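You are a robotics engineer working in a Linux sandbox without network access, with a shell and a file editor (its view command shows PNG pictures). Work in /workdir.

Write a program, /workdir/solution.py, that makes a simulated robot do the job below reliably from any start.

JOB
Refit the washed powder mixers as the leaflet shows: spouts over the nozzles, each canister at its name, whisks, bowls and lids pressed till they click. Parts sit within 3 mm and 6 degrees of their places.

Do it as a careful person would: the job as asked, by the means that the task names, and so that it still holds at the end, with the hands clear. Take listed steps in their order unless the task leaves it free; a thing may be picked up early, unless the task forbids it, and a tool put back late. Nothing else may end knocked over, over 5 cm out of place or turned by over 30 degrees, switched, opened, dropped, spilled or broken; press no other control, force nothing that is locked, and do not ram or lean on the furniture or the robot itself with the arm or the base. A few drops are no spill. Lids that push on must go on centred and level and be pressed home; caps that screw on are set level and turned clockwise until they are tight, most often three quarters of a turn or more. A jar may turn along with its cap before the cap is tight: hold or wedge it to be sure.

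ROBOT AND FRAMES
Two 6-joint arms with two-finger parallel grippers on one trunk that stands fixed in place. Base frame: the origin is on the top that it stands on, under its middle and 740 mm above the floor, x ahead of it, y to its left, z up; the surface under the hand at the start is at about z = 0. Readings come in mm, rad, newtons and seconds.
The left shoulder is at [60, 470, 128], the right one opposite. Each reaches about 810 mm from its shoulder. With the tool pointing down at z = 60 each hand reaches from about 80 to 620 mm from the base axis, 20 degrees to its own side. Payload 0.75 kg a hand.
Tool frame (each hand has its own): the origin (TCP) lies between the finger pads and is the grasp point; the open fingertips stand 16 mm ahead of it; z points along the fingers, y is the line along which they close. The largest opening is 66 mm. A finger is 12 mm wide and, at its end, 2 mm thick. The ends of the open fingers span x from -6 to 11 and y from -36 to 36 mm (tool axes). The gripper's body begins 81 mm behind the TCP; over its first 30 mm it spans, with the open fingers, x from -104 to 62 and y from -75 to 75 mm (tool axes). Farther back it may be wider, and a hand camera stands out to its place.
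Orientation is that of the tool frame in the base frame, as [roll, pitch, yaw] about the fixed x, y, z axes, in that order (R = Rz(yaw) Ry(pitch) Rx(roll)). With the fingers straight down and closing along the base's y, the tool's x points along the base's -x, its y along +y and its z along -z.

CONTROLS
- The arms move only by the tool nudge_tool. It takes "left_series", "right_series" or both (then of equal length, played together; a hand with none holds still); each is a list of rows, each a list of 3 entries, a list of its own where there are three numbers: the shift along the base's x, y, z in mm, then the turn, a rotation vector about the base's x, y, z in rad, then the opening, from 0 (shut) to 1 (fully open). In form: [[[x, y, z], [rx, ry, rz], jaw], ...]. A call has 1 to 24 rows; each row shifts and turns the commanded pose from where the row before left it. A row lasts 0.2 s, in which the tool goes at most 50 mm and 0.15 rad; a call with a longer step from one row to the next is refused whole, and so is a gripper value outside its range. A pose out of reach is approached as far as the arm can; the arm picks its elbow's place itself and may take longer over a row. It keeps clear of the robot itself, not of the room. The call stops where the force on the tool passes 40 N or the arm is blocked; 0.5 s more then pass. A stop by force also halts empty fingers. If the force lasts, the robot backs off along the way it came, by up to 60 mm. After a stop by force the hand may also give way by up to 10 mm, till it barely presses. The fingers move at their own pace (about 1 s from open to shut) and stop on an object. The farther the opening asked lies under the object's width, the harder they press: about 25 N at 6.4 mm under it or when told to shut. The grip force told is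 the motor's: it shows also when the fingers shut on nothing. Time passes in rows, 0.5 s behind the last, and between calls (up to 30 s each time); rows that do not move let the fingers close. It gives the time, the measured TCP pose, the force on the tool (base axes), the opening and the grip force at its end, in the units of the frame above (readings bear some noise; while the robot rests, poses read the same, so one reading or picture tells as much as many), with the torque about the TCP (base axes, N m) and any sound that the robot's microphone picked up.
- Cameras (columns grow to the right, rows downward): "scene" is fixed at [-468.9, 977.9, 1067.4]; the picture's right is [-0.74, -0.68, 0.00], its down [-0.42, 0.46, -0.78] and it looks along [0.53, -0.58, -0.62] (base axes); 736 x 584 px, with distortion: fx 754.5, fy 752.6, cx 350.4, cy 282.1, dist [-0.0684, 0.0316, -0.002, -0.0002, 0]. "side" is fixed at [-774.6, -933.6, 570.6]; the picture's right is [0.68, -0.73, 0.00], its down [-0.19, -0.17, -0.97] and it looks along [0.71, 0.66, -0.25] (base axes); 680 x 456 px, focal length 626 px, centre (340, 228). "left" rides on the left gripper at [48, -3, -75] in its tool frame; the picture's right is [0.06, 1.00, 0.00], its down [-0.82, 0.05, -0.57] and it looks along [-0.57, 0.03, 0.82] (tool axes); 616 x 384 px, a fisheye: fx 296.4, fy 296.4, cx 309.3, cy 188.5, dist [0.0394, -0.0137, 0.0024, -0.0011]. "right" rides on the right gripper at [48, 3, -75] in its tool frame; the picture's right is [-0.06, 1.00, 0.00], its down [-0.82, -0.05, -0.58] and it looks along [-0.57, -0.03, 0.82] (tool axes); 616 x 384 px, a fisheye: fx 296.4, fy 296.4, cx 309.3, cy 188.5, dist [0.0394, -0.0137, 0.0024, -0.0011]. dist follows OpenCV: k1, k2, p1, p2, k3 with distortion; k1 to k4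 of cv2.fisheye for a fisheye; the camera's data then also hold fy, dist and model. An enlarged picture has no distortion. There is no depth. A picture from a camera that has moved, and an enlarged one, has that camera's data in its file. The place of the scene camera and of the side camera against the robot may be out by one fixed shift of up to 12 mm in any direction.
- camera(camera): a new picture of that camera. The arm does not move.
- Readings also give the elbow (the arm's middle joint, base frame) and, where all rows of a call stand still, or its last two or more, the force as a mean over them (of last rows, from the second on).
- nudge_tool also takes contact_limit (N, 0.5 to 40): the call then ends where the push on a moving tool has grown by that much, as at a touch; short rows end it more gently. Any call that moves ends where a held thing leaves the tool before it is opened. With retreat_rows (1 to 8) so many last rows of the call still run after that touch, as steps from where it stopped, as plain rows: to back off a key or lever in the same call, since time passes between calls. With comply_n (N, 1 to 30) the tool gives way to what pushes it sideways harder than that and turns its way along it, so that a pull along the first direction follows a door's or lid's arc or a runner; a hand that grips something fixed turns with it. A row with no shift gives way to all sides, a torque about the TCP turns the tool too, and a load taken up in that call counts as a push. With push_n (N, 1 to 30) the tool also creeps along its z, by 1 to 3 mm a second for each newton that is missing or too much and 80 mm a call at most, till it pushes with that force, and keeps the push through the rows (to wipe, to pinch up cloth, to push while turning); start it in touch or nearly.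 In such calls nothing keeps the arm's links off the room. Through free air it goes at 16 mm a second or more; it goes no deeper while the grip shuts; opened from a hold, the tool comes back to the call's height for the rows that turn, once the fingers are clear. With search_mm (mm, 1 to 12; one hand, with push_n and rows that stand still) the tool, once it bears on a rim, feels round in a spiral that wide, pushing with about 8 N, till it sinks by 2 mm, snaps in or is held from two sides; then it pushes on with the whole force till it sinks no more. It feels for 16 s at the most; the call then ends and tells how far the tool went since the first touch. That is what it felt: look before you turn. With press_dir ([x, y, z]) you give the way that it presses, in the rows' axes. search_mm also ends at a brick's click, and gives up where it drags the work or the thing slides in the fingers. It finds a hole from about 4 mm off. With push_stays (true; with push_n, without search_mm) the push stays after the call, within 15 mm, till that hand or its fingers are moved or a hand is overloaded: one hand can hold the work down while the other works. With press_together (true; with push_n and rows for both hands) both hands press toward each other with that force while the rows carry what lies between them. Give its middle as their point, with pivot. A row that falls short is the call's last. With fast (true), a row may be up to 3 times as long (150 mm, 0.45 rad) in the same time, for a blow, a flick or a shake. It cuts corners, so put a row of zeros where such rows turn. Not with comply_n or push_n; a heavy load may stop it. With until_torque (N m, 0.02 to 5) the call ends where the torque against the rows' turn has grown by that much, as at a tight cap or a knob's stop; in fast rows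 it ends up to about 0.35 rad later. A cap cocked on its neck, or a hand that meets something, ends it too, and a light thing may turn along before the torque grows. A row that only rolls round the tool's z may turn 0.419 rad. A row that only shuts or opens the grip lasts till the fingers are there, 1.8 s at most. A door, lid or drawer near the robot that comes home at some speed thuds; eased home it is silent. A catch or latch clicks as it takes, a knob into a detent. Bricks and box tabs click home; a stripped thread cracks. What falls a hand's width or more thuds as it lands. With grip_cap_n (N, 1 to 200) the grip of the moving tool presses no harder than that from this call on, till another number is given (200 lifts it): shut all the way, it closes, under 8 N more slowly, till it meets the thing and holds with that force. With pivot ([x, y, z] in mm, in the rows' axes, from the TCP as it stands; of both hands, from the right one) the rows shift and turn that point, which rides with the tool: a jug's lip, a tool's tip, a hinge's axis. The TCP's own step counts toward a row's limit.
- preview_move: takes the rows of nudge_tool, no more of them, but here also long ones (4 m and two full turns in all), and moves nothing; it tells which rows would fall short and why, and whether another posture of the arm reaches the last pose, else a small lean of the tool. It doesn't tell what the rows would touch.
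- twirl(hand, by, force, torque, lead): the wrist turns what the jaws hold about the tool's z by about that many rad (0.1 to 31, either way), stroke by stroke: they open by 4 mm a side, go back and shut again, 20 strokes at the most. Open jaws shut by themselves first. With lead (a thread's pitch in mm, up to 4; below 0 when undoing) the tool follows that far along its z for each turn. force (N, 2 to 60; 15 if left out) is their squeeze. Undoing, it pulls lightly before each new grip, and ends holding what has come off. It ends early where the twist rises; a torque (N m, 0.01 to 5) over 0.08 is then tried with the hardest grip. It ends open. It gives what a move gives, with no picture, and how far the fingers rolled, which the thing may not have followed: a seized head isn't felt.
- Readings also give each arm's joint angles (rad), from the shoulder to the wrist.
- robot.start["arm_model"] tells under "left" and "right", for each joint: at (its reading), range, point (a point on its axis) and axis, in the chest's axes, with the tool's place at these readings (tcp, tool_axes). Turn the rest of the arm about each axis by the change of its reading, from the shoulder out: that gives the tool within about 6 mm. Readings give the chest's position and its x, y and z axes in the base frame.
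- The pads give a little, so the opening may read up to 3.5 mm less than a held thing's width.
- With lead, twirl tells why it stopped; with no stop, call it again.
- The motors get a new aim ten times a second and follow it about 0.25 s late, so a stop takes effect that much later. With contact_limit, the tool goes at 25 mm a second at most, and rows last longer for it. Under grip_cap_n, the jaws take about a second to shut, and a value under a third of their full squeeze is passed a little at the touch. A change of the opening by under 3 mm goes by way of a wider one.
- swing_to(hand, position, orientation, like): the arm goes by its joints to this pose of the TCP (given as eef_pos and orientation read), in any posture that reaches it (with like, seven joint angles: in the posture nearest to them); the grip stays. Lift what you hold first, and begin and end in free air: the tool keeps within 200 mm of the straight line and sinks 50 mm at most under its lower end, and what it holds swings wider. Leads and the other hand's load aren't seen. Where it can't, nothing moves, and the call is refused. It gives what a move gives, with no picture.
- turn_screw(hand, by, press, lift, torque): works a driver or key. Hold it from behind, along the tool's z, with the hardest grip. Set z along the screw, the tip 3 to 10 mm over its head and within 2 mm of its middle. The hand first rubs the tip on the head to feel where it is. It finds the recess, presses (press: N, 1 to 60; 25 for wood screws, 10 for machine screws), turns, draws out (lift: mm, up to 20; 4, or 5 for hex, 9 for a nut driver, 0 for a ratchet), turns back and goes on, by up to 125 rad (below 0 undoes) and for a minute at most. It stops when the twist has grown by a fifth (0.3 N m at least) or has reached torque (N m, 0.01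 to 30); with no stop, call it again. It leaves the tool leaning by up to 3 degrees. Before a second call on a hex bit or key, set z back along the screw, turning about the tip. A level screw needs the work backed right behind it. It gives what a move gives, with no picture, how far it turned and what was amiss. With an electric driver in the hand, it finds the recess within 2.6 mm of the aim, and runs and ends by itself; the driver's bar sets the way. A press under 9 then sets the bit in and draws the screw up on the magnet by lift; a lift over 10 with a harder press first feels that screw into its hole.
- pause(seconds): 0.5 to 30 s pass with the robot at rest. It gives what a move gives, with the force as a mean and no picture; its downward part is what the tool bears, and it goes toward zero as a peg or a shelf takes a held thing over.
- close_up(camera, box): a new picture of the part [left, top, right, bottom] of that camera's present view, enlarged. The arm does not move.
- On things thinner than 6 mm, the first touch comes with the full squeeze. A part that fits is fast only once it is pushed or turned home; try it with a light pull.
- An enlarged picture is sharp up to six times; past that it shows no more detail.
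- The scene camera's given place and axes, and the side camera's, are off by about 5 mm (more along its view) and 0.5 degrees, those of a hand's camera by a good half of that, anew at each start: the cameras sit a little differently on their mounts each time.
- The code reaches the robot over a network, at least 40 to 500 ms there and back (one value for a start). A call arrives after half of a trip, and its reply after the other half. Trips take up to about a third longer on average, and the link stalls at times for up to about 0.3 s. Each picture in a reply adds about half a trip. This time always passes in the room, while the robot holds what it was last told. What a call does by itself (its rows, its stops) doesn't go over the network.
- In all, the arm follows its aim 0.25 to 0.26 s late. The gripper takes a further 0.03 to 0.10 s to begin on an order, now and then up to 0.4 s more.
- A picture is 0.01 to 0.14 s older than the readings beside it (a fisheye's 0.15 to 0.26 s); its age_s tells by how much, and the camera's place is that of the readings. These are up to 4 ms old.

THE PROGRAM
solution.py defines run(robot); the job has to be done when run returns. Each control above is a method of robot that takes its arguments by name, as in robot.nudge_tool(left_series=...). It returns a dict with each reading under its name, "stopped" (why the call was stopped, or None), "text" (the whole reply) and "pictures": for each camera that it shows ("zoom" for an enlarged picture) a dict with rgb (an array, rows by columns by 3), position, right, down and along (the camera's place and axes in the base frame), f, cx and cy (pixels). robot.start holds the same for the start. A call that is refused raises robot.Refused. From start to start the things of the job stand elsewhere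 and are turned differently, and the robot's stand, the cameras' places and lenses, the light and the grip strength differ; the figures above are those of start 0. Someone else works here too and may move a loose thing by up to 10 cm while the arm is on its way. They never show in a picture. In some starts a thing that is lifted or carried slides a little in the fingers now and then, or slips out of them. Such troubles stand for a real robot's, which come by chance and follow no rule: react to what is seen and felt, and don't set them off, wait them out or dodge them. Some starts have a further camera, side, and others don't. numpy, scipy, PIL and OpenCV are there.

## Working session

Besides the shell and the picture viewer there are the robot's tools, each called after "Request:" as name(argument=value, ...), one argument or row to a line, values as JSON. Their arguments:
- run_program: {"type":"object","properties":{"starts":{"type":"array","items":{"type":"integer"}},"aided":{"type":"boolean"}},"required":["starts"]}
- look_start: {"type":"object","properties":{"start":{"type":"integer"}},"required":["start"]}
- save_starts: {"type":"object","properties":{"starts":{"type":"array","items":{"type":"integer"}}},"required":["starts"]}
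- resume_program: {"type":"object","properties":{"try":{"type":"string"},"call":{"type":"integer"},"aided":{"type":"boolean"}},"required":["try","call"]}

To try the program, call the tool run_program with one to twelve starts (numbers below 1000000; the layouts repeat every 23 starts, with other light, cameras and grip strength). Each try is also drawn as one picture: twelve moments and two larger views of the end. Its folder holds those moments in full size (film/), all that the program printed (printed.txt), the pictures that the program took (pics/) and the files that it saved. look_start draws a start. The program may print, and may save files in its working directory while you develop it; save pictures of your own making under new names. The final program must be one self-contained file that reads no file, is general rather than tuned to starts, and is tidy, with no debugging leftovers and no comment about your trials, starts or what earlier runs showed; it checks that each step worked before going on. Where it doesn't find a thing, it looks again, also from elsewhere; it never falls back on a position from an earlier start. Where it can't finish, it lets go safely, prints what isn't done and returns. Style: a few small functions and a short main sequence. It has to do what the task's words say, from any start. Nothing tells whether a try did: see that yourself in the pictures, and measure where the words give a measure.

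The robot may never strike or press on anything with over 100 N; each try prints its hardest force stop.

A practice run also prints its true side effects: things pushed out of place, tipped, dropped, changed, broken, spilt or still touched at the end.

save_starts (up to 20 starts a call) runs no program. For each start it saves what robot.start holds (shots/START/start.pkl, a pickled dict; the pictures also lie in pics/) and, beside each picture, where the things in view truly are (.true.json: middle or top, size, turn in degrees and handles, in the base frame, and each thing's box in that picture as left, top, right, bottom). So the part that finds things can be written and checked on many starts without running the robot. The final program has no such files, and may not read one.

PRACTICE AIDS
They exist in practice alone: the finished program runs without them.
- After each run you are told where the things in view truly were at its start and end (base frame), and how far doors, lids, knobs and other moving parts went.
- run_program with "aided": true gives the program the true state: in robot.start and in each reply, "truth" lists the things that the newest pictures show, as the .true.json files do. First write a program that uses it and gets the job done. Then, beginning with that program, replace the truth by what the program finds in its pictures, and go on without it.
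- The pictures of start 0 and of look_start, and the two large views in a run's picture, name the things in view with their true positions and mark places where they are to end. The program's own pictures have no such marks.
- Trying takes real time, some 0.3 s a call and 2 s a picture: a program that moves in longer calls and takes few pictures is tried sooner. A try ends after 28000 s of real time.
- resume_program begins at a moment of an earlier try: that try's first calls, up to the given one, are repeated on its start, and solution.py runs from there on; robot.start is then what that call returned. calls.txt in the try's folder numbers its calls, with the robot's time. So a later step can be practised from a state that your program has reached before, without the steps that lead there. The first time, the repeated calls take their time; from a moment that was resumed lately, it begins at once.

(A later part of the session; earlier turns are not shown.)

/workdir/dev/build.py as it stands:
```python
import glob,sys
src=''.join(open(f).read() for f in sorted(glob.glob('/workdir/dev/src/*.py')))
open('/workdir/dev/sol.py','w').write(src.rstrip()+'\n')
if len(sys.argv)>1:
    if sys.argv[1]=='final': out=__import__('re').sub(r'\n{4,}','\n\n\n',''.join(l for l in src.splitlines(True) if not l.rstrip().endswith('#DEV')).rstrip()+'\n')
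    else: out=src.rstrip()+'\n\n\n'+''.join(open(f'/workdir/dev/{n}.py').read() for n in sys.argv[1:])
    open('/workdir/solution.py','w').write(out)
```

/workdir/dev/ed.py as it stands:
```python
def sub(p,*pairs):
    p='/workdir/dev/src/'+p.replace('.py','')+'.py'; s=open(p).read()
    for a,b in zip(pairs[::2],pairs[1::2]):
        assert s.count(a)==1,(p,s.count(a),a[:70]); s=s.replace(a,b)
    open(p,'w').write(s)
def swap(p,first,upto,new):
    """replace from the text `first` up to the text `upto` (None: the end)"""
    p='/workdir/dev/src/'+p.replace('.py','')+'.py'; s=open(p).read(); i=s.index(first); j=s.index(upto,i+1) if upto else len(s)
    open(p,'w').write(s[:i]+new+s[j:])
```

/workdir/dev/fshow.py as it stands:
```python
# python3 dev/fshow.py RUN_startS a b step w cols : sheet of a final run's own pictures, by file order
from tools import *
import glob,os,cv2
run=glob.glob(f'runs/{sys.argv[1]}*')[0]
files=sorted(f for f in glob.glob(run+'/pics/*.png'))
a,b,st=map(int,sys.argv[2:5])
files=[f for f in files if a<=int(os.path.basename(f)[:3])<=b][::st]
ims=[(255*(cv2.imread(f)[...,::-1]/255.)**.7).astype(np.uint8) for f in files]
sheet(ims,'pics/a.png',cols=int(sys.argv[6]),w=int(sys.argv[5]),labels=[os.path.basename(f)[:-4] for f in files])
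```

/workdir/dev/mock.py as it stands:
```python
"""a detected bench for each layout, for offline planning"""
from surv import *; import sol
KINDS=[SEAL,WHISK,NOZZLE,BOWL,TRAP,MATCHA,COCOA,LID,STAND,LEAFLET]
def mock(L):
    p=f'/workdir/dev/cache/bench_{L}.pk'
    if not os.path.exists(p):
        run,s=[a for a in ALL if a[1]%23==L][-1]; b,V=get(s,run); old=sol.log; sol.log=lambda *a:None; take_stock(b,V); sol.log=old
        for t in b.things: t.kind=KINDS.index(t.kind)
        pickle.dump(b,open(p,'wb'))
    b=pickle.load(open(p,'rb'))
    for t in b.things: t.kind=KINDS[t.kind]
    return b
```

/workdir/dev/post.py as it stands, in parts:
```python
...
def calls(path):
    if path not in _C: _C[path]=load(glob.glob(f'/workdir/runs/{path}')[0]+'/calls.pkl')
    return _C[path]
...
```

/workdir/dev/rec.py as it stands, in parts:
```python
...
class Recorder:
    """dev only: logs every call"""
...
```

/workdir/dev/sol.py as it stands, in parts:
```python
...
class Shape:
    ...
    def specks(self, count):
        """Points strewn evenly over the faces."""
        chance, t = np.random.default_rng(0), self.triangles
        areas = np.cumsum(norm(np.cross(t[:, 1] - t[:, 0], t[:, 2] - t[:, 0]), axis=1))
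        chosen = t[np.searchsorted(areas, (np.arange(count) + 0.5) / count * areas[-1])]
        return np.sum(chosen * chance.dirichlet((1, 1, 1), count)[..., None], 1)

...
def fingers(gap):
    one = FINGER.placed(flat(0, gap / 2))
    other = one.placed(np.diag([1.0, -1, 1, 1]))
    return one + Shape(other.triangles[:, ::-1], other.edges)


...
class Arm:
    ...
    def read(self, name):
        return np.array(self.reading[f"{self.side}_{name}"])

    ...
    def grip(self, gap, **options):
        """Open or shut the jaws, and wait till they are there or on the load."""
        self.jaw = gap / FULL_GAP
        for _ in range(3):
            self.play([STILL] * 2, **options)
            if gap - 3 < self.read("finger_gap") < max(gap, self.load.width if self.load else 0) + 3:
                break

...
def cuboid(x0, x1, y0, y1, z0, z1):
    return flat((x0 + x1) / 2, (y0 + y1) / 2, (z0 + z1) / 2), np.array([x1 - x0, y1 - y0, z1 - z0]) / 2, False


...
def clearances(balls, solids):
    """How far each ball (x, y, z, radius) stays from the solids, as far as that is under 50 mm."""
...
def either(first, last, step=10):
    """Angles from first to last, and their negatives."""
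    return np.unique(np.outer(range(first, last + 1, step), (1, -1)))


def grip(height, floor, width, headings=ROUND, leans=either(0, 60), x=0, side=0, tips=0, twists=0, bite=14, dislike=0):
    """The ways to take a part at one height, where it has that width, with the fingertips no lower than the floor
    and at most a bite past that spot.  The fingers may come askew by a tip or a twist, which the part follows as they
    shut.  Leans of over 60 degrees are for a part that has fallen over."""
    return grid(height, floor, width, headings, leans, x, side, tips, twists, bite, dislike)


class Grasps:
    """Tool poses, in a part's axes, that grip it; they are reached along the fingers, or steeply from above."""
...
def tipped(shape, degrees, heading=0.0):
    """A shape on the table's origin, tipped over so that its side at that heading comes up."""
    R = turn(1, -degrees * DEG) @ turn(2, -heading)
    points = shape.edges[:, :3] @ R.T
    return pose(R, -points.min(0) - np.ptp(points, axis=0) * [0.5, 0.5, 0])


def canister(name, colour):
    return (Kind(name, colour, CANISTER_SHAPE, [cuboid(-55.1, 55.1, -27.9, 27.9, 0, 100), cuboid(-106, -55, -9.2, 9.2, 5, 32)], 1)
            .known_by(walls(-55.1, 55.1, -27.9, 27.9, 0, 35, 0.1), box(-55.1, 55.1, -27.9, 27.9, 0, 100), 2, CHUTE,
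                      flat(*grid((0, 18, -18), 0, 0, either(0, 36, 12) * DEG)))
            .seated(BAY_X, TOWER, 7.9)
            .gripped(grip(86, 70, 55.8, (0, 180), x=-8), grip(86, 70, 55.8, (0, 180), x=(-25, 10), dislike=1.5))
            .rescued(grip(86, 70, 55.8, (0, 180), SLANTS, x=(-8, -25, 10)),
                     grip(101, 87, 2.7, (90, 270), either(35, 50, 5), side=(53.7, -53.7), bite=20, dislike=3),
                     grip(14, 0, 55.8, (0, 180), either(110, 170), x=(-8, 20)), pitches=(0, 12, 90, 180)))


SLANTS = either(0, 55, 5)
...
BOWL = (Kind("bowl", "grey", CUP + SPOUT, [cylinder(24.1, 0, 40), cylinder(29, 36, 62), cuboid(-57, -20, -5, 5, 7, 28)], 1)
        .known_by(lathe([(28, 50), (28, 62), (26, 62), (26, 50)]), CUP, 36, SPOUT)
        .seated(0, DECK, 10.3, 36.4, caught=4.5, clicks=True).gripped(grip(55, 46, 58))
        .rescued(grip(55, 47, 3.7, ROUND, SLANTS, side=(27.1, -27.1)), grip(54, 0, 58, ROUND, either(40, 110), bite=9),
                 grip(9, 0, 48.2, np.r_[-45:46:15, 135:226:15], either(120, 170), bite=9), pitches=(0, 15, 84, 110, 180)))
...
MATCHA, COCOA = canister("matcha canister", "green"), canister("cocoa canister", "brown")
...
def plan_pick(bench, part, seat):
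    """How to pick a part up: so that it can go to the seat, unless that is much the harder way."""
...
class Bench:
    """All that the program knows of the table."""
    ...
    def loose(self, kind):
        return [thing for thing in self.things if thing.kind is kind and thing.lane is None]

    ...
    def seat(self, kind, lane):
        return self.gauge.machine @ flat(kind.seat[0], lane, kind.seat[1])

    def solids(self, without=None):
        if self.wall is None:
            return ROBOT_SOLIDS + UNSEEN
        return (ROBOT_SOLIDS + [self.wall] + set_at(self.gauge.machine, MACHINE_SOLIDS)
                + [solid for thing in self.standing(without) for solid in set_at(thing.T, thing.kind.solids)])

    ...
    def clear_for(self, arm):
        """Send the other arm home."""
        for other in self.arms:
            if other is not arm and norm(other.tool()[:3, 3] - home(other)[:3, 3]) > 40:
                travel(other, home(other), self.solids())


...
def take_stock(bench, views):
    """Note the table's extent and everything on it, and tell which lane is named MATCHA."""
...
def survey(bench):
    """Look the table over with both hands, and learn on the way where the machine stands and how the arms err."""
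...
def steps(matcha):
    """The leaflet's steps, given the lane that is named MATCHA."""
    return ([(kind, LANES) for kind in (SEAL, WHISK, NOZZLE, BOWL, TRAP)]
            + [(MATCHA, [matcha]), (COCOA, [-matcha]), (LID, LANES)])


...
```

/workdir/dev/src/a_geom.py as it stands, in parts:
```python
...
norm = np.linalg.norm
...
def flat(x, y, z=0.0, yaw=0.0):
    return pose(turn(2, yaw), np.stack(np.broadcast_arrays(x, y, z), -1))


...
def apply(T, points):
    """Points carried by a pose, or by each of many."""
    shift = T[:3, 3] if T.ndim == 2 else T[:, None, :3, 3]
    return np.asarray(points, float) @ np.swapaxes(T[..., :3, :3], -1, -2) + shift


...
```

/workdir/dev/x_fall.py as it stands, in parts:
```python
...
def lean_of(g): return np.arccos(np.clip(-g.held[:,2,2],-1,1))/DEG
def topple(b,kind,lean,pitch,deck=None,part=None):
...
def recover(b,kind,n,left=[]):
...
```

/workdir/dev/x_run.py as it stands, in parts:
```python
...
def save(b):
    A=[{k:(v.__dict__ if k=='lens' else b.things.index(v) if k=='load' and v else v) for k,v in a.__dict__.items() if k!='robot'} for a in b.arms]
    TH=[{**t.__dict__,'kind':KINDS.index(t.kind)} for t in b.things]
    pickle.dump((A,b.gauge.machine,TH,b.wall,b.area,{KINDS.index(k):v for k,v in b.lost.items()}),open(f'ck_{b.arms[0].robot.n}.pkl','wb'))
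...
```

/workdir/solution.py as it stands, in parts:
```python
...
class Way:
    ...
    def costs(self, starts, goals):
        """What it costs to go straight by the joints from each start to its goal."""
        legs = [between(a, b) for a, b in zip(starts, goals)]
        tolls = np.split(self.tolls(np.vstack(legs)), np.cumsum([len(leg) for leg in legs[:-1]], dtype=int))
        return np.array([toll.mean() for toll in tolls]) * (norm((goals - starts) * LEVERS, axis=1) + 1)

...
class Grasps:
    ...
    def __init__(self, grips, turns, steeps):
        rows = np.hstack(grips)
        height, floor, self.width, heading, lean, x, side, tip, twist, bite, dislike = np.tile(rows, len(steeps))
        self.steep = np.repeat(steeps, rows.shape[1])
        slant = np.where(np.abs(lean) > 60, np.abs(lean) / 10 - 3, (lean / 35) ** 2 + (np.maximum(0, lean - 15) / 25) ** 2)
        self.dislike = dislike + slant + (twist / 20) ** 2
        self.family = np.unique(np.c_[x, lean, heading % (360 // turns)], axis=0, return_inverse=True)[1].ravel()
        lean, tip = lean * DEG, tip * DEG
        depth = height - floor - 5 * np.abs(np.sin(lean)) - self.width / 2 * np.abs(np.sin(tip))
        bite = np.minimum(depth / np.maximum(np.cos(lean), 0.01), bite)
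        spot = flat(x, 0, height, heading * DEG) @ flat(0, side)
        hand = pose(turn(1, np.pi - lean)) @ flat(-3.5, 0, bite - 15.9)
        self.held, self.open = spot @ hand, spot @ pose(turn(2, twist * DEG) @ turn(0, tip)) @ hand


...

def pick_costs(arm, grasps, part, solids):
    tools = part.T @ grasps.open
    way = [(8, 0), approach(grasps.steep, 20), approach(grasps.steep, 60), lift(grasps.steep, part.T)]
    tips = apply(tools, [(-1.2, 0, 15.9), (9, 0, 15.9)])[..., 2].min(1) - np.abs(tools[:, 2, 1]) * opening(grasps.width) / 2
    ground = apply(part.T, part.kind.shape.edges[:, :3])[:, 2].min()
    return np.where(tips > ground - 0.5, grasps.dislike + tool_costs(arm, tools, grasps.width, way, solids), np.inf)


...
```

View /workdir/pics/a.png

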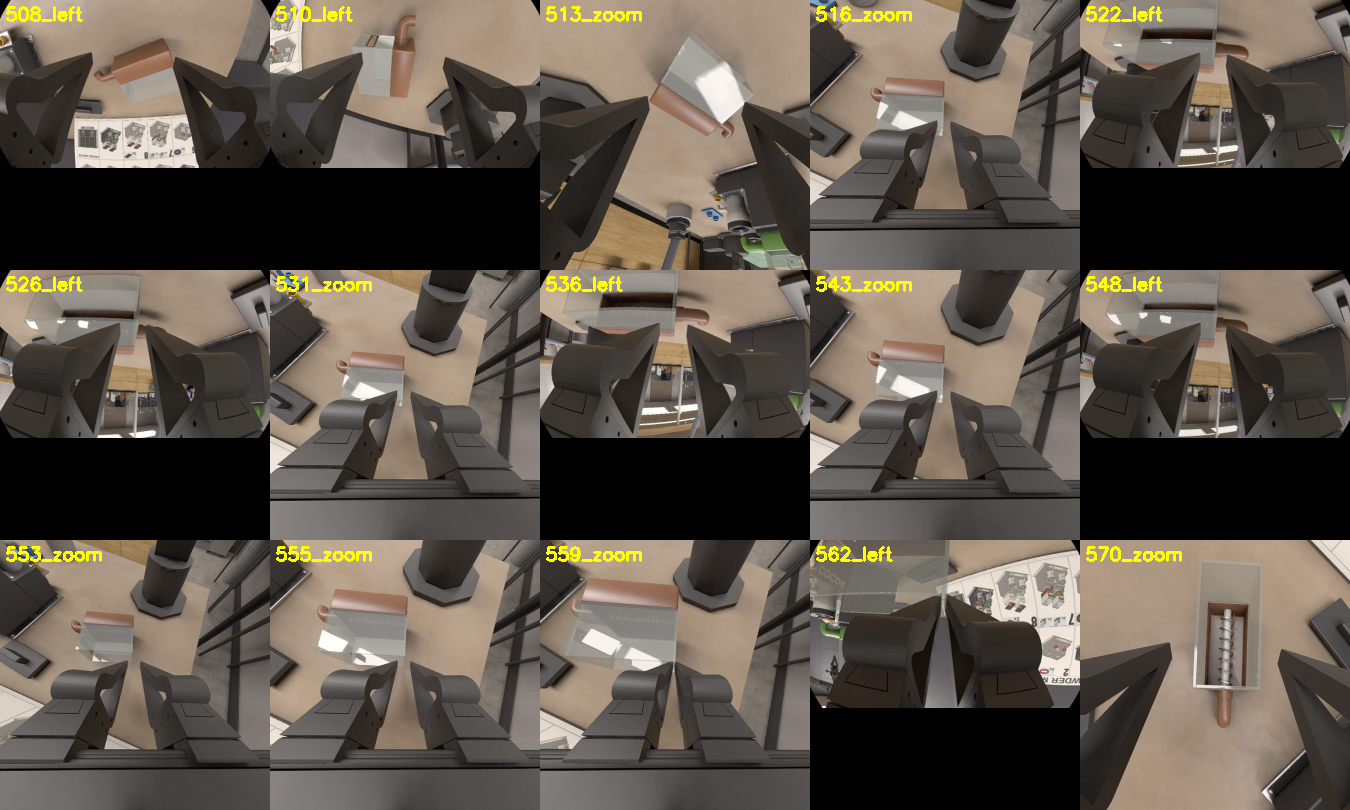

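```bash
cd /workdir; cat > dev/callmap.py <<'E'
import sys,glob,os
run=glob.glob(f'runs/{sys.argv[1]}*')[0]; a,b=map(int,sys.argv[2:4])
pics=[os.path.basename(f)[:-4] for f in sorted(glob.glob(run+'/pics/*.png')) if not os.path.basename(f).startswith('000')]
k=0;out=[]
for l in open(run+'/calls.txt'):
    n,t,_,name=l.split()[:4]
    if name in('camera','close_up'):
        if a<=int(pics[k][:3])<=b: out.append(f'\n{n} {t} PIC {pics[k]}:')
        k+=1
    elif k and a<=int(pics[k-1][:3])<=b: out.append(f'{n}({t})')
print(' '.join(out))
E
python3 dev/callmap.py 033_start90210 513 559
cat > /tmp/probe.py <<'E'
import numpy as np, cv2
def run(robot):
    s = robot.start
    print(s["text"])
    for cam in ("scene", "side", "left", "right"):
        try:
            p = robot.camera(camera=cam)["pictures"][cam]
        except Exception as e:
            print(cam, e)
E
rm -f pics/a.png; python3 dev/fshow.py 033_start123457 140 330 3 200 7
```

```text
462 1223.8 PIC 513_zoom: 463(1259.8) 464(1261.3) 
465 1261.7 PIC 516_zoom: 466(1265.1) 467(1268.8) 468(1274.8) 469(1277.2) 
470 1277.7 PIC 522_left: 471(1281.5) 472(1285.3) 473(1289.0) 
474 1289.4 PIC 526_left: 475(1292.7) 476(1296.7) 477(1302.5) 478(1305.0) 
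479 1305.5 PIC 531_zoom: 480(1309.4) 481(1313.1) 482(1319.0) 483(1321.4) 
484 1321.8 PIC 536_left: 485(1325.7) 486(1327.3) 487(1331.1) 488(1336.9) 489(1339.7) 
490 1340.1 PIC 543_zoom: 491(1343.5) 492(1347.5) 493(1353.5) 494(1356.0) 
495 1356.4 PIC 548_left: 496(1360.0) 497(1364.0) 498(1369.8) 499(1372.2) 
500 1372.6 PIC 553_zoom: 501(1376.9) 
502 1377.4 PIC 555_zoom: 503(1381.0) 504(1382.9) 505(1386.3) 
506 1386.8 PIC 559_zoom: 507(1395.2) 508(1399.4)
```

View /workdir/pics/a.png

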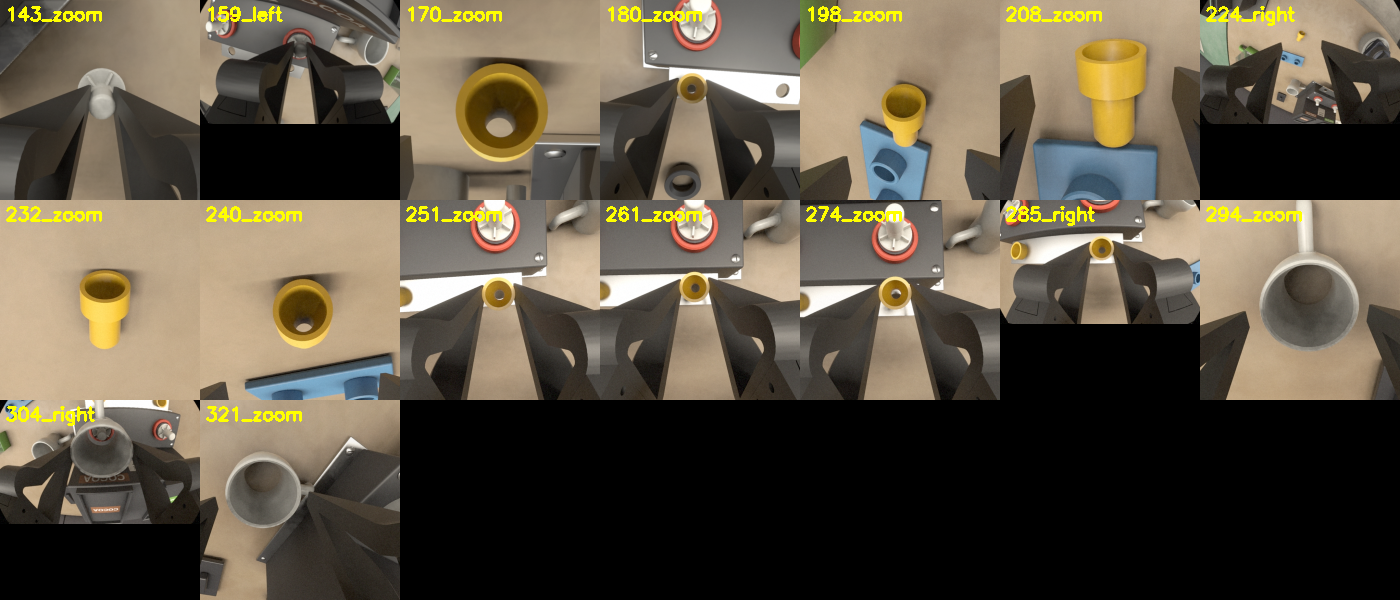

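```bash
cd /workdir; cmp solution.py dev/final_v6.py && cp /tmp/probe.py solution.py; python3 dev/callmap.py 033_start123457 165 290
```

```text
135 319.5 PIC 165_zoom: 136(325.2) 137(327.0) 
138 327.1 PIC 168_zoom: 139(330.8) 
140 330.9 PIC 170_zoom: 141(334.0) 142(335.4) 143(338.4) 
144 338.4 PIC 175_zoom: 145(344.2) 146(347.4) 
147 347.4 PIC 178_zoom: 148(351.2) 
149 351.3 PIC 180_zoom: 150(354.6) 151(356.8) 152(359.0) 153(361.1) 154(363.1) 155(366.1) 156(368.7) 
157 368.8 PIC 189_left: 158(370.6) 159(371.9) 160(375.5) 
161 375.6 PIC 194_zoom: 162(381.6) 163(383.4) 164(388.8) 
165 388.9 PIC 198_zoom: 166(392.5) 
167 392.6 PIC 200_zoom: 168(395.7) 169(397.6) 170(401.2) 171(404.9) 
172 405.0 PIC 206_zoom: 173(408.5) 
174 408.6 PIC 208_zoom: 175(411.8) 176(413.9) 177(415.3) 178(418.5) 
179 418.6 PIC 214_zoom: 180(426.8) 181(427.8) 
182 427.9 PIC 217_zoom: 183(431.2) 184(433.6) 185(434.8) 186(438.4) 187(442.1) 
188 442.1 PIC 224_right: 189(445.9) 
190 446.0 PIC 226_right: 191(451.6) 192(452.6) 
193 452.6 PIC 229_right: 194(458.3) 195(460.9) 
196 461.0 PIC 232_zoom: 197(466.2) 
198 466.2 PIC 235_zoom: 199(471.7) 
200 471.7 PIC 237_zoom: 201(493.4) 
202 493.5 PIC 240_zoom: 203(497.1) 
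204 497.1 PIC 242_zoom: 205(500.1) 206(502.3) 207(504.6) 208(506.0) 209(509.0) 
210 509.1 PIC 248_zoom: 211(515.0) 212(518.4) 
213 518.4 PIC 251_zoom: 214(521.5) 
215 521.6 PIC 254_zoom: 216(525.0) 217(527.1) 218(530.1) 219(532.7) 
220 532.8 PIC 259_zoom: 221(536.0) 
222 536.0 PIC 261_zoom: 223(539.0) 
224 539.1 PIC 263_zoom: 225(541.8) 226(543.8) 227(545.8) 228(547.8) 229(550.7) 230(553.3) 
231 553.4 PIC 271_zoom: 232(556.5) 233(559.1) 
234 559.2 PIC 274_zoom: 235(562.7) 
236 562.8 PIC 276_zoom: 237(566.4) 238(568.9) 239(570.9) 240(573.8) 241(576.4) 
242 576.5 PIC 282_zoom: 243(588.8) 
244 588.9 PIC 285_right: 245(590.5) 246(591.7) 247(595.3) 
248 595.4 PIC 289_zoom: 249(602.2) 250(603.8)
```

Request:
resume_program(
  try="033_start90210",
  call=466,
)

```text
start 90210: the program ran to its end; ended at 1268 s after 4 calls; force stops 1, the hardest at 43 N; side effects: mix canister1 is still touched; picture: runs/034_start90210/film.png
truly, at the start (base frame, mm): bowl seal middle [229.0, 270.0, 5.0], turned 104.0 degrees; drink nozzle middle [243.0, -238.0, 17.0], turned 56.0 degrees; steam trap middle [20.0, 135.0, 10.0], turned 95.0 degrees; matcha canister middle [461.0, -354.0, 50.0], turned -142.0 degrees; bowl seal middle [359.0, 192.0, 5.0], turned -161.0 degrees; drink nozzle middle [117.0, -135.0, 25.0], turned 119.0 degrees; steam trap middle [347.0, 271.0, 10.0], turned -99.0 degrees; cocoa canister middle [215.0, 474.0, 50.0], turned 178.0 degrees; whisk wheel middle [155.0, 49.0, 13.0], turned 48.0 degrees; mixer bowl middle [297.0, -91.0, 31.0], turned -103.0 degrees; canister lid middle [557.0, -113.0, 14.0], turned -48.0 degrees; whisk wheel middle [401.0, 389.0, 13.0], turned 142.0 degrees; mixer bowl middle [359.0, -207.0, 31.0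], turned -104.0 degrees; canister lid middle [463.0, 240.0, 14.0], turned 175.0 degrees; nozzle stand middle [101.0, -97.0, 11.0], turned -87.0 degrees
truly, at the end (base frame, mm): drink nozzle middle [213.0, -5.0, 31.0], turned -180.0 degrees; steam trap middle [265.0, -4.0, 119.0], turned 3.0 degrees; matcha canister middle [341.0, 106.0, 190.0], turned -90.0 degrees; drink nozzle middle [214.0, 105.0, 31.0], turned -154.0 degrees; steam trap middle [265.0, 104.0, 119.0], turned -76.0 degrees; cocoa canister middle [341.0, 396.0, 28.0], turned -157.0 degrees; mixer bowl middle [251.0, 105.0, 86.0], turned -89.0 degrees; canister lid middle [557.0, -113.0, 14.0], turned -48.0 degrees; mixer bowl middle [251.0, -5.0, 86.0], turned -90.0 degrees; canister lid middle [463.0, 240.0, 14.0], turned 175.0 degrees; mixer leaflet middle [626.0, 393.0, 133.0], turned -89.0 degrees
time: 1265.1
left_eef_pos: [359.8, 490.3, 67.6]
left_orientation: [-3.063, -0.782, -2.786]
left_contact_force: [1.0, 0.0, 4.5]
left_moment: [0.04, -0.02, 0.09]
left_finger_gap: 20.8
left_grip_force: 0.0
left_joint angles: [-0.194, 0.447, 0.0, 1.703, 0.194, 1.756, 0.152]
left_elbow: [239.9, 505.0, 372.9]
right_eef_pos: [307.1, -473.4, 332.6]
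right_orientation: [3.142, 0.039, -3.135]
right_contact_force: [-1.3, 0.8, 0.0]
right_moment: [-0.05, 0.0, -0.01]
right_finger_gap: 66.0
right_grip_force: 0.0
right_joint angles: [-0.014, -0.337, 0.0, 1.562, 0.0, 1.878, -0.021]
right_elbow: [16.8, -469.1, 431.0]
left joints allow a turn about the tool's z of: [3.142, -2.793]
chest position: [-0.0, -0.0, 127.9]
chest axes: [[1.0, 0.0, 0.0001], [0.0, 1.0, 0.0001], [-0.0001, -0.0001, 1.0]]
stops so far: 1, the hardest at 43 N
stopped in row 11 (left hand): the force on the tool passed its limit at 43 N (the readings are from after the stop); the commanded pose is now the measured one
```

Request:
resume_program(
  try="033_start123457",
  call=169,
)

```text
start 123457: the program ran to its end; ended at 398 s after 4 calls; force stops 1, the hardest at 46 N; side effects: none; picture: runs/035_start123457/film.png
truly, at the start (base frame, mm): bowl seal middle [405.0, 311.0, 5.0], turned 152.0 degrees; drink nozzle middle [242.0, -78.0, 10.0], turned 77.0 degrees; steam trap middle [572.0, 35.0, 10.0], turned 146.0 degrees; matcha canister middle [311.0, -376.0, 50.0], turned -1.0 degrees; bowl seal middle [198.0, 38.0, 5.0], turned -113.0 degrees; drink nozzle middle [233.0, -276.0, 10.0], turned -137.0 degrees; steam trap middle [104.0, 107.0, 10.0], turned 179.0 degrees; cocoa canister middle [302.0, 509.0, 50.0], turned 136.0 degrees; whisk wheel middle [416.0, 214.0, 13.0], turned 85.0 degrees; mixer bowl middle [347.0, -112.0, 31.0], turned -165.0 degrees; canister lid middle [565.0, -133.0, 14.0], turned -80.0 degrees; whisk wheel middle [283.0, 302.0, 13.0], turned 148.0 degrees; mixer bowl middle [429.0, -267.0, 31.0], turned -79.0 degrees; canister lid middle [471.0, 407.0, 14.0], turned 58.0 degrees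; nozzle stand middle [224.0, -205.0, 11.0], turned -76.0 degrees
truly, at the end (base frame, mm): bowl seal middle [315.0, 105.0, 60.0], turned 166.0 degrees; drink nozzle middle [264.0, 105.0, 31.0], turned -127.0 degrees; steam trap middle [572.0, 35.0, 10.0], turned 146.0 degrees; matcha canister middle [311.0, -376.0, 50.0], turned -1.0 degrees; bowl seal middle [315.0, -5.0, 60.0], turned -78.0 degrees; drink nozzle middle [233.0, -276.0, 10.0], turned -137.0 degrees; steam trap middle [104.0, 107.0, 10.0], turned 179.0 degrees; cocoa canister middle [302.0, 509.0, 50.0], turned 136.0 degrees; whisk wheel middle [315.0, -5.0, 78.0], turned -126.0 degrees; mixer bowl middle [347.0, -112.0, 31.0], turned -165.0 degrees; canister lid middle [565.0, -133.0, 14.0], turned -80.0 degrees; whisk wheel middle [315.0, 105.0, 79.0], turned 173.0 degrees; mixer bowl middle [429.0, -267.0, 31.0], turned -79.0 degrees; canister lid middle [471.0, 407.0, 14.0], turned 58.0 degrees; nozzle stand middle [224.0, -205.0, 11.0], turned -76.0 degrees
time: 397.6
left_eef_pos: [291.6, 461.0, 324.9]
left_orientation: [-3.126, 0.054, -3.098]
left_contact_force: [0.5, 0.1, 0.1]
left_moment: [0.04, -0.04, 0.0]
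left_finger_gap: 40.9
left_grip_force: 0.1
left_joint angles: [0.03, -0.403, 0.0, 1.646, 0.012, 1.845, 0.075]
left_elbow: [-2.7, 472.0, 426.8]
right_eef_pos: [232.9, -294.2, 28.2]
right_orientation: [-2.606, 0.431, -1.0]
right_contact_force: [-1.8, -1.8, 3.7]
right_moment: [-0.14, 0.08, 0.01]
right_finger_gap: 40.7
right_grip_force: 0.1
right_joint angles: [0.449, -0.29, 0.0, 2.836, 1.443, 0.435, -2.883]
right_elbow: [34.0, -482.2, 433.0]
right joints allow a turn about the tool's z of: [3.665, -0.175]
chest position: [-0.1, 0.2, 128.0]
chest axes: [[1.0, 0.0001, 0.0001], [-0.0001, 1.0, -0.0001], [-0.0001, 0.0001, 1.0]]
stops so far: 1, the hardest at 46 N
stopped in row 7 (right hand): the force on the tool passed its limit at 46 N (the readings are from after the stop); the commanded pose is now the measured one
```

```bash
cd /workdir; cat > /tmp/e2.py <<'E'
from ed import *
sub('i_kinds','''        self.steep = np.repeat(steeps, rows.shape[1])
''','''        self.steep, self.by_wall = np.repeat(steeps, rows.shape[1]), side != 0
''')
sub('j_plan','''def pick_costs(arm, grasps, part, solids):
    tools = part.T @ grasps.open
''','''def pick_costs(arm, grasps, part, solids):
    """What each grasp costs.  No fingertip may go below the part, and none gets from above into a part that lies on its side."""
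    tools = part.T @ grasps.open
''','''    return np.where(tips > ground - 0.5, grasps.dislike''','''    barred = (tips < ground - 0.5) | (grasps.by_wall & (grasps.steep > 0) & (part.T[2, 2] < 0.7))
    return np.where(~barred, grasps.dislike''')
E
PYTHONPATH=$PYTHONPATH:dev python3 /tmp/e2.py; python3 dev/build.py final; diff dev/final_v6.py solution.py; cat dev/x_fall.py | head -60; ls dev/t*.py | tr '\n' ' '
```

```text
931c931
<         self.steep = np.repeat(steeps, rows.shape[1])
---
>         self.steep, self.by_wall = np.repeat(steeps, rows.shape[1]), side != 0
1084a1085
>     """What each grasp costs.  No fingertip may go below the part, and none gets from above into a part that lies on its side."""
1089c1090,1091
<     return np.where(tips > ground - 0.5, grasps.dislike + tool_costs(arm, tools, grasps.width, way, solids), np.inf)
---
>     barred = (tips < ground - 0.5) | (grasps.by_wall & (grasps.steep > 0) & (part.T[2, 2] < 0.7))
>     return np.where(~barred, grasps.dislike + tool_costs(arm, tools, grasps.width, way, solids), np.inf)
exec(open('/workdir/dev/x_run.py').read().split('_run=run')[0])
import os
SC=[(BOWL,[(50,84)]),(BOWL,[(50,84),(130,180)]),(WHISK,[(50,109)]),(TRAP,[(50,118)]),(LID,[(50,122)]),(MATCHA,[(45,90)]),
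    (NOZZLE,[(50,80),(130,180)]),(SEAL,[(0,0,(5,28))]),(WHISK,[(50,109,(-5,0))]),(BOWL,[(10,10,(-3,0))]),(NOZZLE,[(40,80,(0,0))]),(COCOA,[(45,90)])]
def lean_of(g): return np.arccos(np.clip(-g.held[:,2,2],-1,1))/DEG
def topple(b,kind,lean,pitch,deck=None,part=None):
    picks=[]
    for p in [part] if part else b.loose(kind):
        for g in (kind.grasps,kind.rough):
            bad=(g.width>10)*50 if kind in (MATCHA,COCOA) else (g.width<13)*50
            picks.append(Pick(b,p,g,[pick_costs(a,g,p,b.solids(p))-g.dislike+abs(lean_of(g)-lean)/2+bad+10*norm((g.open-g.held)[:,:3,:3],axis=(1,2)) for a in b.arms]))
    pk=min(picks,key=lambda p:p.cost); take(b,pk); arm,part=pk.arm,pk.part; part.bound=55
    back=-inv(part.in_hand)[:3,2]; rest=tipped(kind.shape,pitch,np.arctan2(back[1],back[0]))
    for h in (2,10,25,45):
        if deck: x,y,yaw=grid(*(b.gauge.machine[:2,3]+deck),ROUND*DEG); z=DECK+h+(22 if kind is SEAL else 0)
        else: x,y,yaw=grid(range(120,400,40),range(-330,331,40),ROUND*DEG); z=h
        P=flat(x,y,z,yaw)@rest; room=clearances(np.insert(apply(P,kind.shape.edges[::40,:3]),3,0,axis=2),b.solids()).min(1)
        c=tool_costs(arm,P@inv(part.in_hand),part.width,place_way(35),b.solids())+(0 if deck else (np.maximum(0,50-room)/6)**2)
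        c=c+np.random.default_rng(1).uniform(0,1.5,len(c))
        if c.min()<6: break
    T=P[c.argmin()]; log('TOPPLE',kind.name,'h',h,'cost %.1f'%c.min(),f1(T[:3,3]),f1(T[:3,2]))
    travel(arm,backed(T@inv(part.in_hand),30,0),b.solids()); lower_to(arm,T,1,within=3); let_go(arm,T); b.lose(part)
def recover(b,kind,n,left=[]):
    troubled=False
    for _ in range(9):
        save(b)
        try:
            if troubled: free_hands(b)
            troubled=False
            if len(b.loose(kind))<n: look_for(b,kind)
            part=b.things[-1]
            if left: topple(b,kind,*left.pop(0),part=part); continue
            if upright(part.T) and part.T[2,3]<10: log('UPRIGHT'); return
            pick=plan_pick(b,part,None)
            if np.isinf(pick.cost): log('NO PICK'); return
            take(b,pick); part.bound=55; put_down(b,pick.arm)
        except Trouble as t:
            log('Trouble',t); troubled=True
            if 'cannot be found' in str(t): return
def run(robot):
    sys.stdout=open('log.txt','w',buffering=1); t=time.time(); robot=Recorder(robot)
    kind,todo=SC[int(os.getcwd().split('start')[-1])%23%12]; n=1 if kind in (MATCHA,COCOA) else 2
    try:
        if RESUME: b=restore(robot,*RESUME); recover(b,kind,n,LEFT)
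        else:
            b=Bench(robot); take_stock(b,survey(b)); save(b); topple(b,kind,*todo[0]); recover(b,kind,n,todo[1:])
        b.clear_for(None)
    except Exception: print(traceback.format_exc()[-1200:])
    print('END real %.0f cpu %.0f calls %d'%(time.time()-t,time.process_time(),robot.n))
RESUME=None; LEFT=[]
```

```bash
cd /workdir; export OMP_NUM_THREADS=1 OPENBLAS_NUM_THREADS=1; sed -n 1,14p dev/t47.py | cut -c1-220; sed -n 1,40p dev/x_run.py | cut -c1-200
```

```text
"""moved parts: does the way planner get to the pick and on from it (only awkward picks)"""
from mock import *
import time
sol.log=lambda *a:None
rng=np.random.default_rng(int(sys.argv[1])); cases=[]
for L in range(int(sys.argv[1]),23,2):
    b=mock(L); out=[]; n=0
    for k,lanes in steps(55.0):
        for p,y in zip(sorted(b.loose(k),key=lambda t:-t.T[1,3]),lanes):
            T0=p.T
            for i in range(5):
                a,d=rng.uniform(0,6.3),rng.uniform(40,100)*(i>0); p.T=shifted(T0,[d*np.cos(a),d*np.sin(a),-T0[2,3]*(i>0)*upright(T0)])
                pts=apply(p.T,k.shape.edges[::5,:3]); gap=clearances(np.insert(pts,3,0,axis=1),b.solids(p)).min()
                if i and gap<6: continue
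import sys,time,pickle,traceback,glob; sys.path.insert(0,'/workdir/dev')
from rec import Recorder
KINDS=[SEAL,WHISK,NOZZLE,BOWL,TRAP,MATCHA,COCOA,LID,STAND,LEAFLET]
def save(b):
    A=[{k:(v.__dict__ if k=='lens' else b.things.index(v) if k=='load' and v else v) for k,v in a.__dict__.items() if k!='robot'} for a in b.arms]
    TH=[{**t.__dict__,'kind':KINDS.index(t.kind)} for t in b.things]
    pickle.dump((A,b.gauge.machine,TH,b.wall,b.area,{KINDS.index(k):v for k,v in b.lost.items()}),open(f'ck_{b.arms[0].robot.n}.pkl','wb'))
def restore(robot,path,n):
    A,M,TH,wall,area,lost=pickle.load(open(glob.glob(f'/workdir/runs/{path}/ck_{n}.pkl')[0],'rb')); b=Bench.__new__(Bench); b.arms=[]; b.things=[]
    if robot: robot.n=n
    b.wall,b.area,b.lost=wall,area,{KINDS[k]:v if isinstance(v,list) else [v] for k,v in lost.items()}
    for d in TH: t=Thing(None,None); t.__dict__.update(d); t.kind=KINDS[d['kind']]; b.things.append(t)
    for d in A:
        a=Arm.__new__(Arm); a.__dict__.update(d); a.shunned=[]; a.robot=robot; a.lens=View.__new__(View); a.lens.__dict__.update(d['lens']); b.arms.append(a)
        a.load=None if d['load'] is None else b.things[d['load']]
    b.gauge=Gauge(b.arms,M)
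    return b
_run=run
def run(robot):
    out=sys.stdout; sys.stdout=open('log.txt','w',buffering=1); t=time.time(); robot=Recorder(robot)
    try:
        if RESUME:
            b=restore(robot,*RESUME); HOOK(b); free_hands(b)
            for kind,lanes in steps(55.0): refit(b,kind,lanes)
            b.clear_for(None)
        else: _run(robot)
    except Exception: print(traceback.format_exc()[-1200:])
    print('END real %.0f cpu %.0f calls %d'%(time.time()-t,time.process_time(),robot.n))
RESUME=None
HOOK=lambda b:None
```

```bash
cd /workdir; export OMP_NUM_THREADS=1 OPENBLAS_NUM_THREADS=1; cat > dev/t52.py <<'E'
"""parts on their side at random places: which pick is chosen, with and without the bar on steep wall pinches"""
from mock import *
sol.log=lambda *a:None
rng=np.random.default_rng(1)
for name,pitch in(('canister',90),('bowl',84)):
    res=[]
    for L in range(0,23,2):
        b=mock(L); k=BOWL if name=='bowl' else (COCOA,MATCHA)[L//2%2]
        for kk,lanes in steps(55.0):
            if kk is k: break
            for p,y in zip(b.loose(kk),lanes): p.T=b.seat(kk,y); p.lane=y
        p=b.loose(k)[0]; n=0
        while n<8:
            p.T=flat(rng.uniform(100,480),rng.uniform(-450,450),0,rng.uniform(0,6.3))@tipped(k.shape,pitch,np.pi/2*rng.choice([1,-1]))
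            if clearances(np.insert(apply(p.T,k.shape.edges[::5,:3]),3,0,axis=1),b.solids(p)).min()<6: continue
            n+=1; keep=k.rough.by_wall
            new=plan_pick(b,p,None); k.rough.by_wall=keep&False; old=plan_pick(b,p,None); k.rough.by_wall=keep
            res.append((old.cost,old.steep*(old.width<5),new.cost))
    r=np.array(res); print(name,len(r),'old: no pick',np.isinf(r[:,0]).sum(),'steep pinch',r[np.isfinite(r[:,0]),1].sum(),'| new: no pick',np.isinf(r[:,2]).sum(),'median cost',np.median(r[:,0]).round(1),np.median(r[:,2]).round(1))
E
time python3 dev/t52.py
```

```text
canister 96 old: no pick 16 steep pinch 28.0 | new: no pick 20 median cost 7.8 7.9
bowl 96 old: no pick 0 steep pinch 1.0 | new: no pick 0 median cost 3.0 3.0
real	0m15.298s
user	0m14.847s
sys	0m0.304s
```

```bash
cd /workdir; export OMP_NUM_THREADS=1 OPENBLAS_NUM_THREADS=1; cat > dev/t53.py <<'E'
"""lying canister: how many places have no pick, for variants of the wall pinch"""
from mock import *
sol.log=lambda *a:None
def var(leans,tips,dis=3,**k):
    return Grasps([grip(101,87,2.7,(90,270),leans,side=(53.7,-53.7),tips=tips,bite=20,dislike=dis,**k)],1,(0,))
V={'now':var(either(35,50,5),0),'lean20':var(either(20,50,5),0),'lean60':var(either(35,60,5),0),'tip10':var(either(35,50,5),either(0,10)),'tip20':var(either(35,50,5),either(0,20)),'tip30':var(either(35,50,5),either(0,30))}
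rng=np.random.default_rng(1); res=[]; info=[]
for L in range(0,23):
    b=mock(L); k=(COCOA,MATCHA)[L%2]
    for kk,lanes in steps(55.0):
        if kk is k: break
        for p,y in zip(b.loose(kk),lanes): p.T=b.seat(kk,y); p.lane=y
    p=b.loose(k)[0]; n=0; A,B=p.T[:2,3].copy(),b.seat(k,55)[:2,3]
    while n<10:
        xy=A+(B-A)*rng.uniform(0,1)+rng.normal(0,70,2)
        p.T=flat(*xy,0,rng.uniform(0,6.3))@tipped(k.shape,90,np.pi/2*rng.choice([1,-1]))
        if clearances(np.insert(apply(p.T,k.shape.edges[::5,:3]),3,0,axis=1),b.solids(p)).min()<3: continue
        n+=1; S=b.solids(p)
        res.append([min(pick_costs(a,g,p,S).min() for a in b.arms) for g in V.values()]); info.append((xy.round(),round(np.degrees(np.arctan2(p.T[1,2],p.T[0,2]))),b.gauge.machine[:2,3].round()))
r=np.array(res); print(len(r),dict(zip(V,np.isinf(r).sum(0).tolist())))
for i in np.flatnonzero(np.isinf(r[:,4]))[:25]: print(*info[i],end=' | ')
E
time python3 dev/t53.py
```

```text
230 {'now': 29, 'lean20': 29, 'lean60': 16, 'tip10': 24, 'tip20': 23, 'tip30': 17}
[ 489. -259.] 3 [317. -50.] | [ 513. -504.] -38 [317. -50.] | [ 445. -293.] 90 [317. -50.] | [ 421. -285.] 52 [316.   2.] | [256. 344.] 141 [266.  53.] | [242. 309.] 156 [266.  53.] | [ 431. -203.] -1 [313.   3.] | [293. 288.] -65 [316.  55.] | [ 466. -378.] 5 [264.  51.] | [ 315. -127.] 24 [264.  51.] | [ 365. -199.] 78 [264.  51.] | [ 345. -213.] 91 [318.   0.] | [261. 149.] -75 [264. -52.] | [ 390. -219.] 98 [305.   0.] | [414. 331.] -25 [313.  46.] | [347. 298.] -73 [313.  46.] | [ 542. -205.] 79 [267.  49.] | [ 425. -300.] 37 [267.  49.] | [ 551. -231.] 21 [267.  49.] | [199. 275.] -74 [263.  50.] | [ 334. -322.] 79 [269. -50.] | [ 257. -408.] -146 [259. -49.] | [505. -21.] 1 [266.  49.] | 
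real	0m22.809s
user	0m22.635s
sys	0m0.090s
```

```bash
cd /workdir; export OMP_NUM_THREADS=1 OPENBLAS_NUM_THREADS=1; cat > dev/t54.py <<'E'
"""clearance of the inner finger from the canister's long walls in the end-wall pinch"""
from mock import *
pts=np.vstack([fingers(g).specks(6000) for g in (20.7,2.7)]); pts=pts[pts[:,2]>-60]
W=[cuboid(-55.1,55.1,25.2,27.9,0,100),cuboid(-55.1,55.1,-27.9,-25.2,0,100)]
for h,fl,x in ((101,87,0),(104,90,0),(101,87,8),(101,87,-8),(101,89,0)):
    out=[]
    for lean in (-65,-60,-55,-50,50,55,60,65):
        g=Grasps([grip(h,fl,2.7,90,lean,x=0,side=53.7,bite=20)],1,(0,)); T=flat(0,x,0)@g.open[0]
        c=clearances(np.insert(apply(T,pts),3,0,axis=1),W).min(); tips=apply(T,[(-1.2,0,15.9),(9,0,15.9)])
        out.append('%d: %.1f (in %.0f)'%(lean,c,100-tips[:,2].min()))
    print(h,fl,x,' '.join(out))
E
python3 dev/t54.py
```

```text
101 87 0 -65: -1.3 (in 12) -60: -1.3 (in 13) -55: -1.3 (in 13) -50: -0.0 (in 13) 50: 4.9 (in 13) 55: 2.7 (in 13) 60: 0.4 (in 13) 65: -1.3 (in 12)
104 90 0 -65: -1.3 (in 9) -60: -1.3 (in 10) -55: 0.3 (in 10) -50: 2.8 (in 10) 50: 7.5 (in 10) 55: 5.4 (in 10) 60: 3.1 (in 10) 65: 1.0 (in 9)
101 87 8 -65: -1.3 (in 12) -60: -1.0 (in 13) -55: -1.2 (in 13) -50: -1.2 (in 13) 50: 2.1 (in 13) 55: 0.4 (in 13) 60: -1.1 (in 13) 65: -1.3 (in 12)
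101 87 -8 -65: -1.3 (in 12) -60: -1.3 (in 13) -55: -0.4 (in 13) -50: 2.2 (in 13) 50: 0.9 (in 13) 55: -0.5 (in 13) 60: -1.3 (in 13) 65: -1.3 (in 12)
101 89 0 -65: -1.3 (in 11) -60: -1.3 (in 11) -55: -1.1 (in 11) -50: 1.1 (in 11) 50: 5.4 (in 11) 55: 3.3 (in 11) 60: 1.0 (in 11) 65: -1.0 (in 11)
```

```bash
cd /workdir; export OMP_NUM_THREADS=1 OPENBLAS_NUM_THREADS=1; python3 - <<'E'
s=open('dev/t53.py').read()
i=s.index("V={"); j=s.index("\n",i)
s=s[:i]+"""def two(*more): return Grasps([grip(101,87,2.7,(90,270),either(35,50,5),side=(53.7,-53.7),bite=20,dislike=3),*more],1,(0,))
G=lambda leans,tips=0: grip(103.5,89.5,2.7,(90,270),leans,side=(53.7,-53.7),tips=tips,bite=20,dislike=5)
V={'now':two(),'+60':two(G((55,60))),'+60,tip15':two(G((-50,-40,40,50,60),(0,15,-15))),'+60,tip25':two(G((-50,-40,40,50,60),(0,12,-12,25,-25))),'tip25':two(G((-50,-40,40,50),(12,-12,25,-25)))}"""+s[j:]
s=s.replace("r[:,4]","r[:,3]")
open('dev/t53.py','w').write(s)
E
python3 dev/t53.py
```

```text
230 {'now': 29, '+60': 23, '+60,tip15': 17, '+60,tip25': 14, 'tip25': 20}
[ 489. -259.] 3 [317. -50.] | [ 445. -293.] 90 [317. -50.] | [293. 288.] -65 [316.  55.] | [ 466. -378.] 5 [264.  51.] | [ 365. -199.] 78 [264.  51.] | [ 345. -213.] 91 [318.   0.] | [261. 149.] -75 [264. -52.] | [ 390. -219.] 98 [305.   0.] | [ 542. -205.] 79 [267.  49.] | [ 551. -231.] 21 [267.  49.] | [199. 275.] -74 [263.  50.] | [ 334. -322.] 79 [269. -50.] | [ 257. -408.] -146 [259. -49.] | [505. -21.] 1 [266.  49.] | 
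```

```bash
cd /workdir; export OMP_NUM_THREADS=1 OPENBLAS_NUM_THREADS=1; cat > /tmp/e3.py <<'E'
from ed import *
sub('i_kinds','''                     grip(101, 87, 2.7, (90, 270), either(35, 50, 5), side=(53.7, -53.7), bite=20, dislike=3),
''','''                     grip(101, 87, 2.7, (90, 270), either(35, 50, 5), side=(53.7, -53.7), bite=20, dislike=3),
                     grip(103.5, 89.5, 2.7, (90, 270), (-50, -40, 40, 50, 60), side=(53.7, -53.7), tips=either(0, 24, 12),
                          bite=20, dislike=10),
''')
E
PYTHONPATH=$PYTHONPATH:dev python3 /tmp/e3.py
cat > dev/x_can.py <<'E'
exec(open('/workdir/dev/x_fall.py').read().split('def run(robot)')[0])
def run(robot):
    sys.stdout=open('log.txt','w',buffering=1); t=time.time(); robot=Recorder(robot)
    s=int(os.getcwd().split('start')[-1]); kind=(MATCHA,COCOA)[s%2]; g=kind.rough
    try:
        b=Bench(robot); take_stock(b,survey(b)); save(b); topple(b,kind,45,90)
        new=(g.dislike>=10)&g.by_wall; askew=norm((g.open-g.held)[:,:3,:3],axis=(1,2)); lean=lean_of(g)
        g.dislike=g.dislike-40*(new&[askew>0.5,(lean>57)&(askew<0.1),(askew>0.2)&(askew<0.5)][s%3])
        recover(b,kind,1)
        b.clear_for(None)
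    except Exception: print(traceback.format_exc()[-1200:])
    print('END real %.0f cpu %.0f calls %d'%(time.time()-t,time.process_time(),robot.n))
E
python3 dev/build.py x_can; grep -n "log(" dev/src/m_work.py | head -5 | cut -c1-220
```

```text
12:    log('  spout own %d sup %.2f %d turn %.1f' % (fits[0].count, spout.support, spout.count, yaw_of(inv(T) @ spout.T) / DEG))  #DEV
24:    log('  see', part.kind.name, arm.robot.n, 'sup %.2f' % fit.support, fit.count, f1(offset(fit.T, part.T) * K6))  #DEV
57:    log('  held', arm.robot.n, 'sup %.2f' % best.support, best.count, f1(offset(best.T, tool @ part.in_hand) * K6), len(fits), 'gap', arm.read('finger_gap'))  #DEV
74:    log('  mach sup %.2f' % fit.support, fit.count, f1(offset(arm.tool(), before) * K6))  #DEV
80:    log('TAKE', kind.name, arm.side, 'call', arm.robot.n, 'cost %.1f' % pick.cost, 'lean %.0f' % (np.arccos(-pick.held[2, 2]) / DEG), 'width', pick.width, 'direct', pick.direct)  #DEV
```

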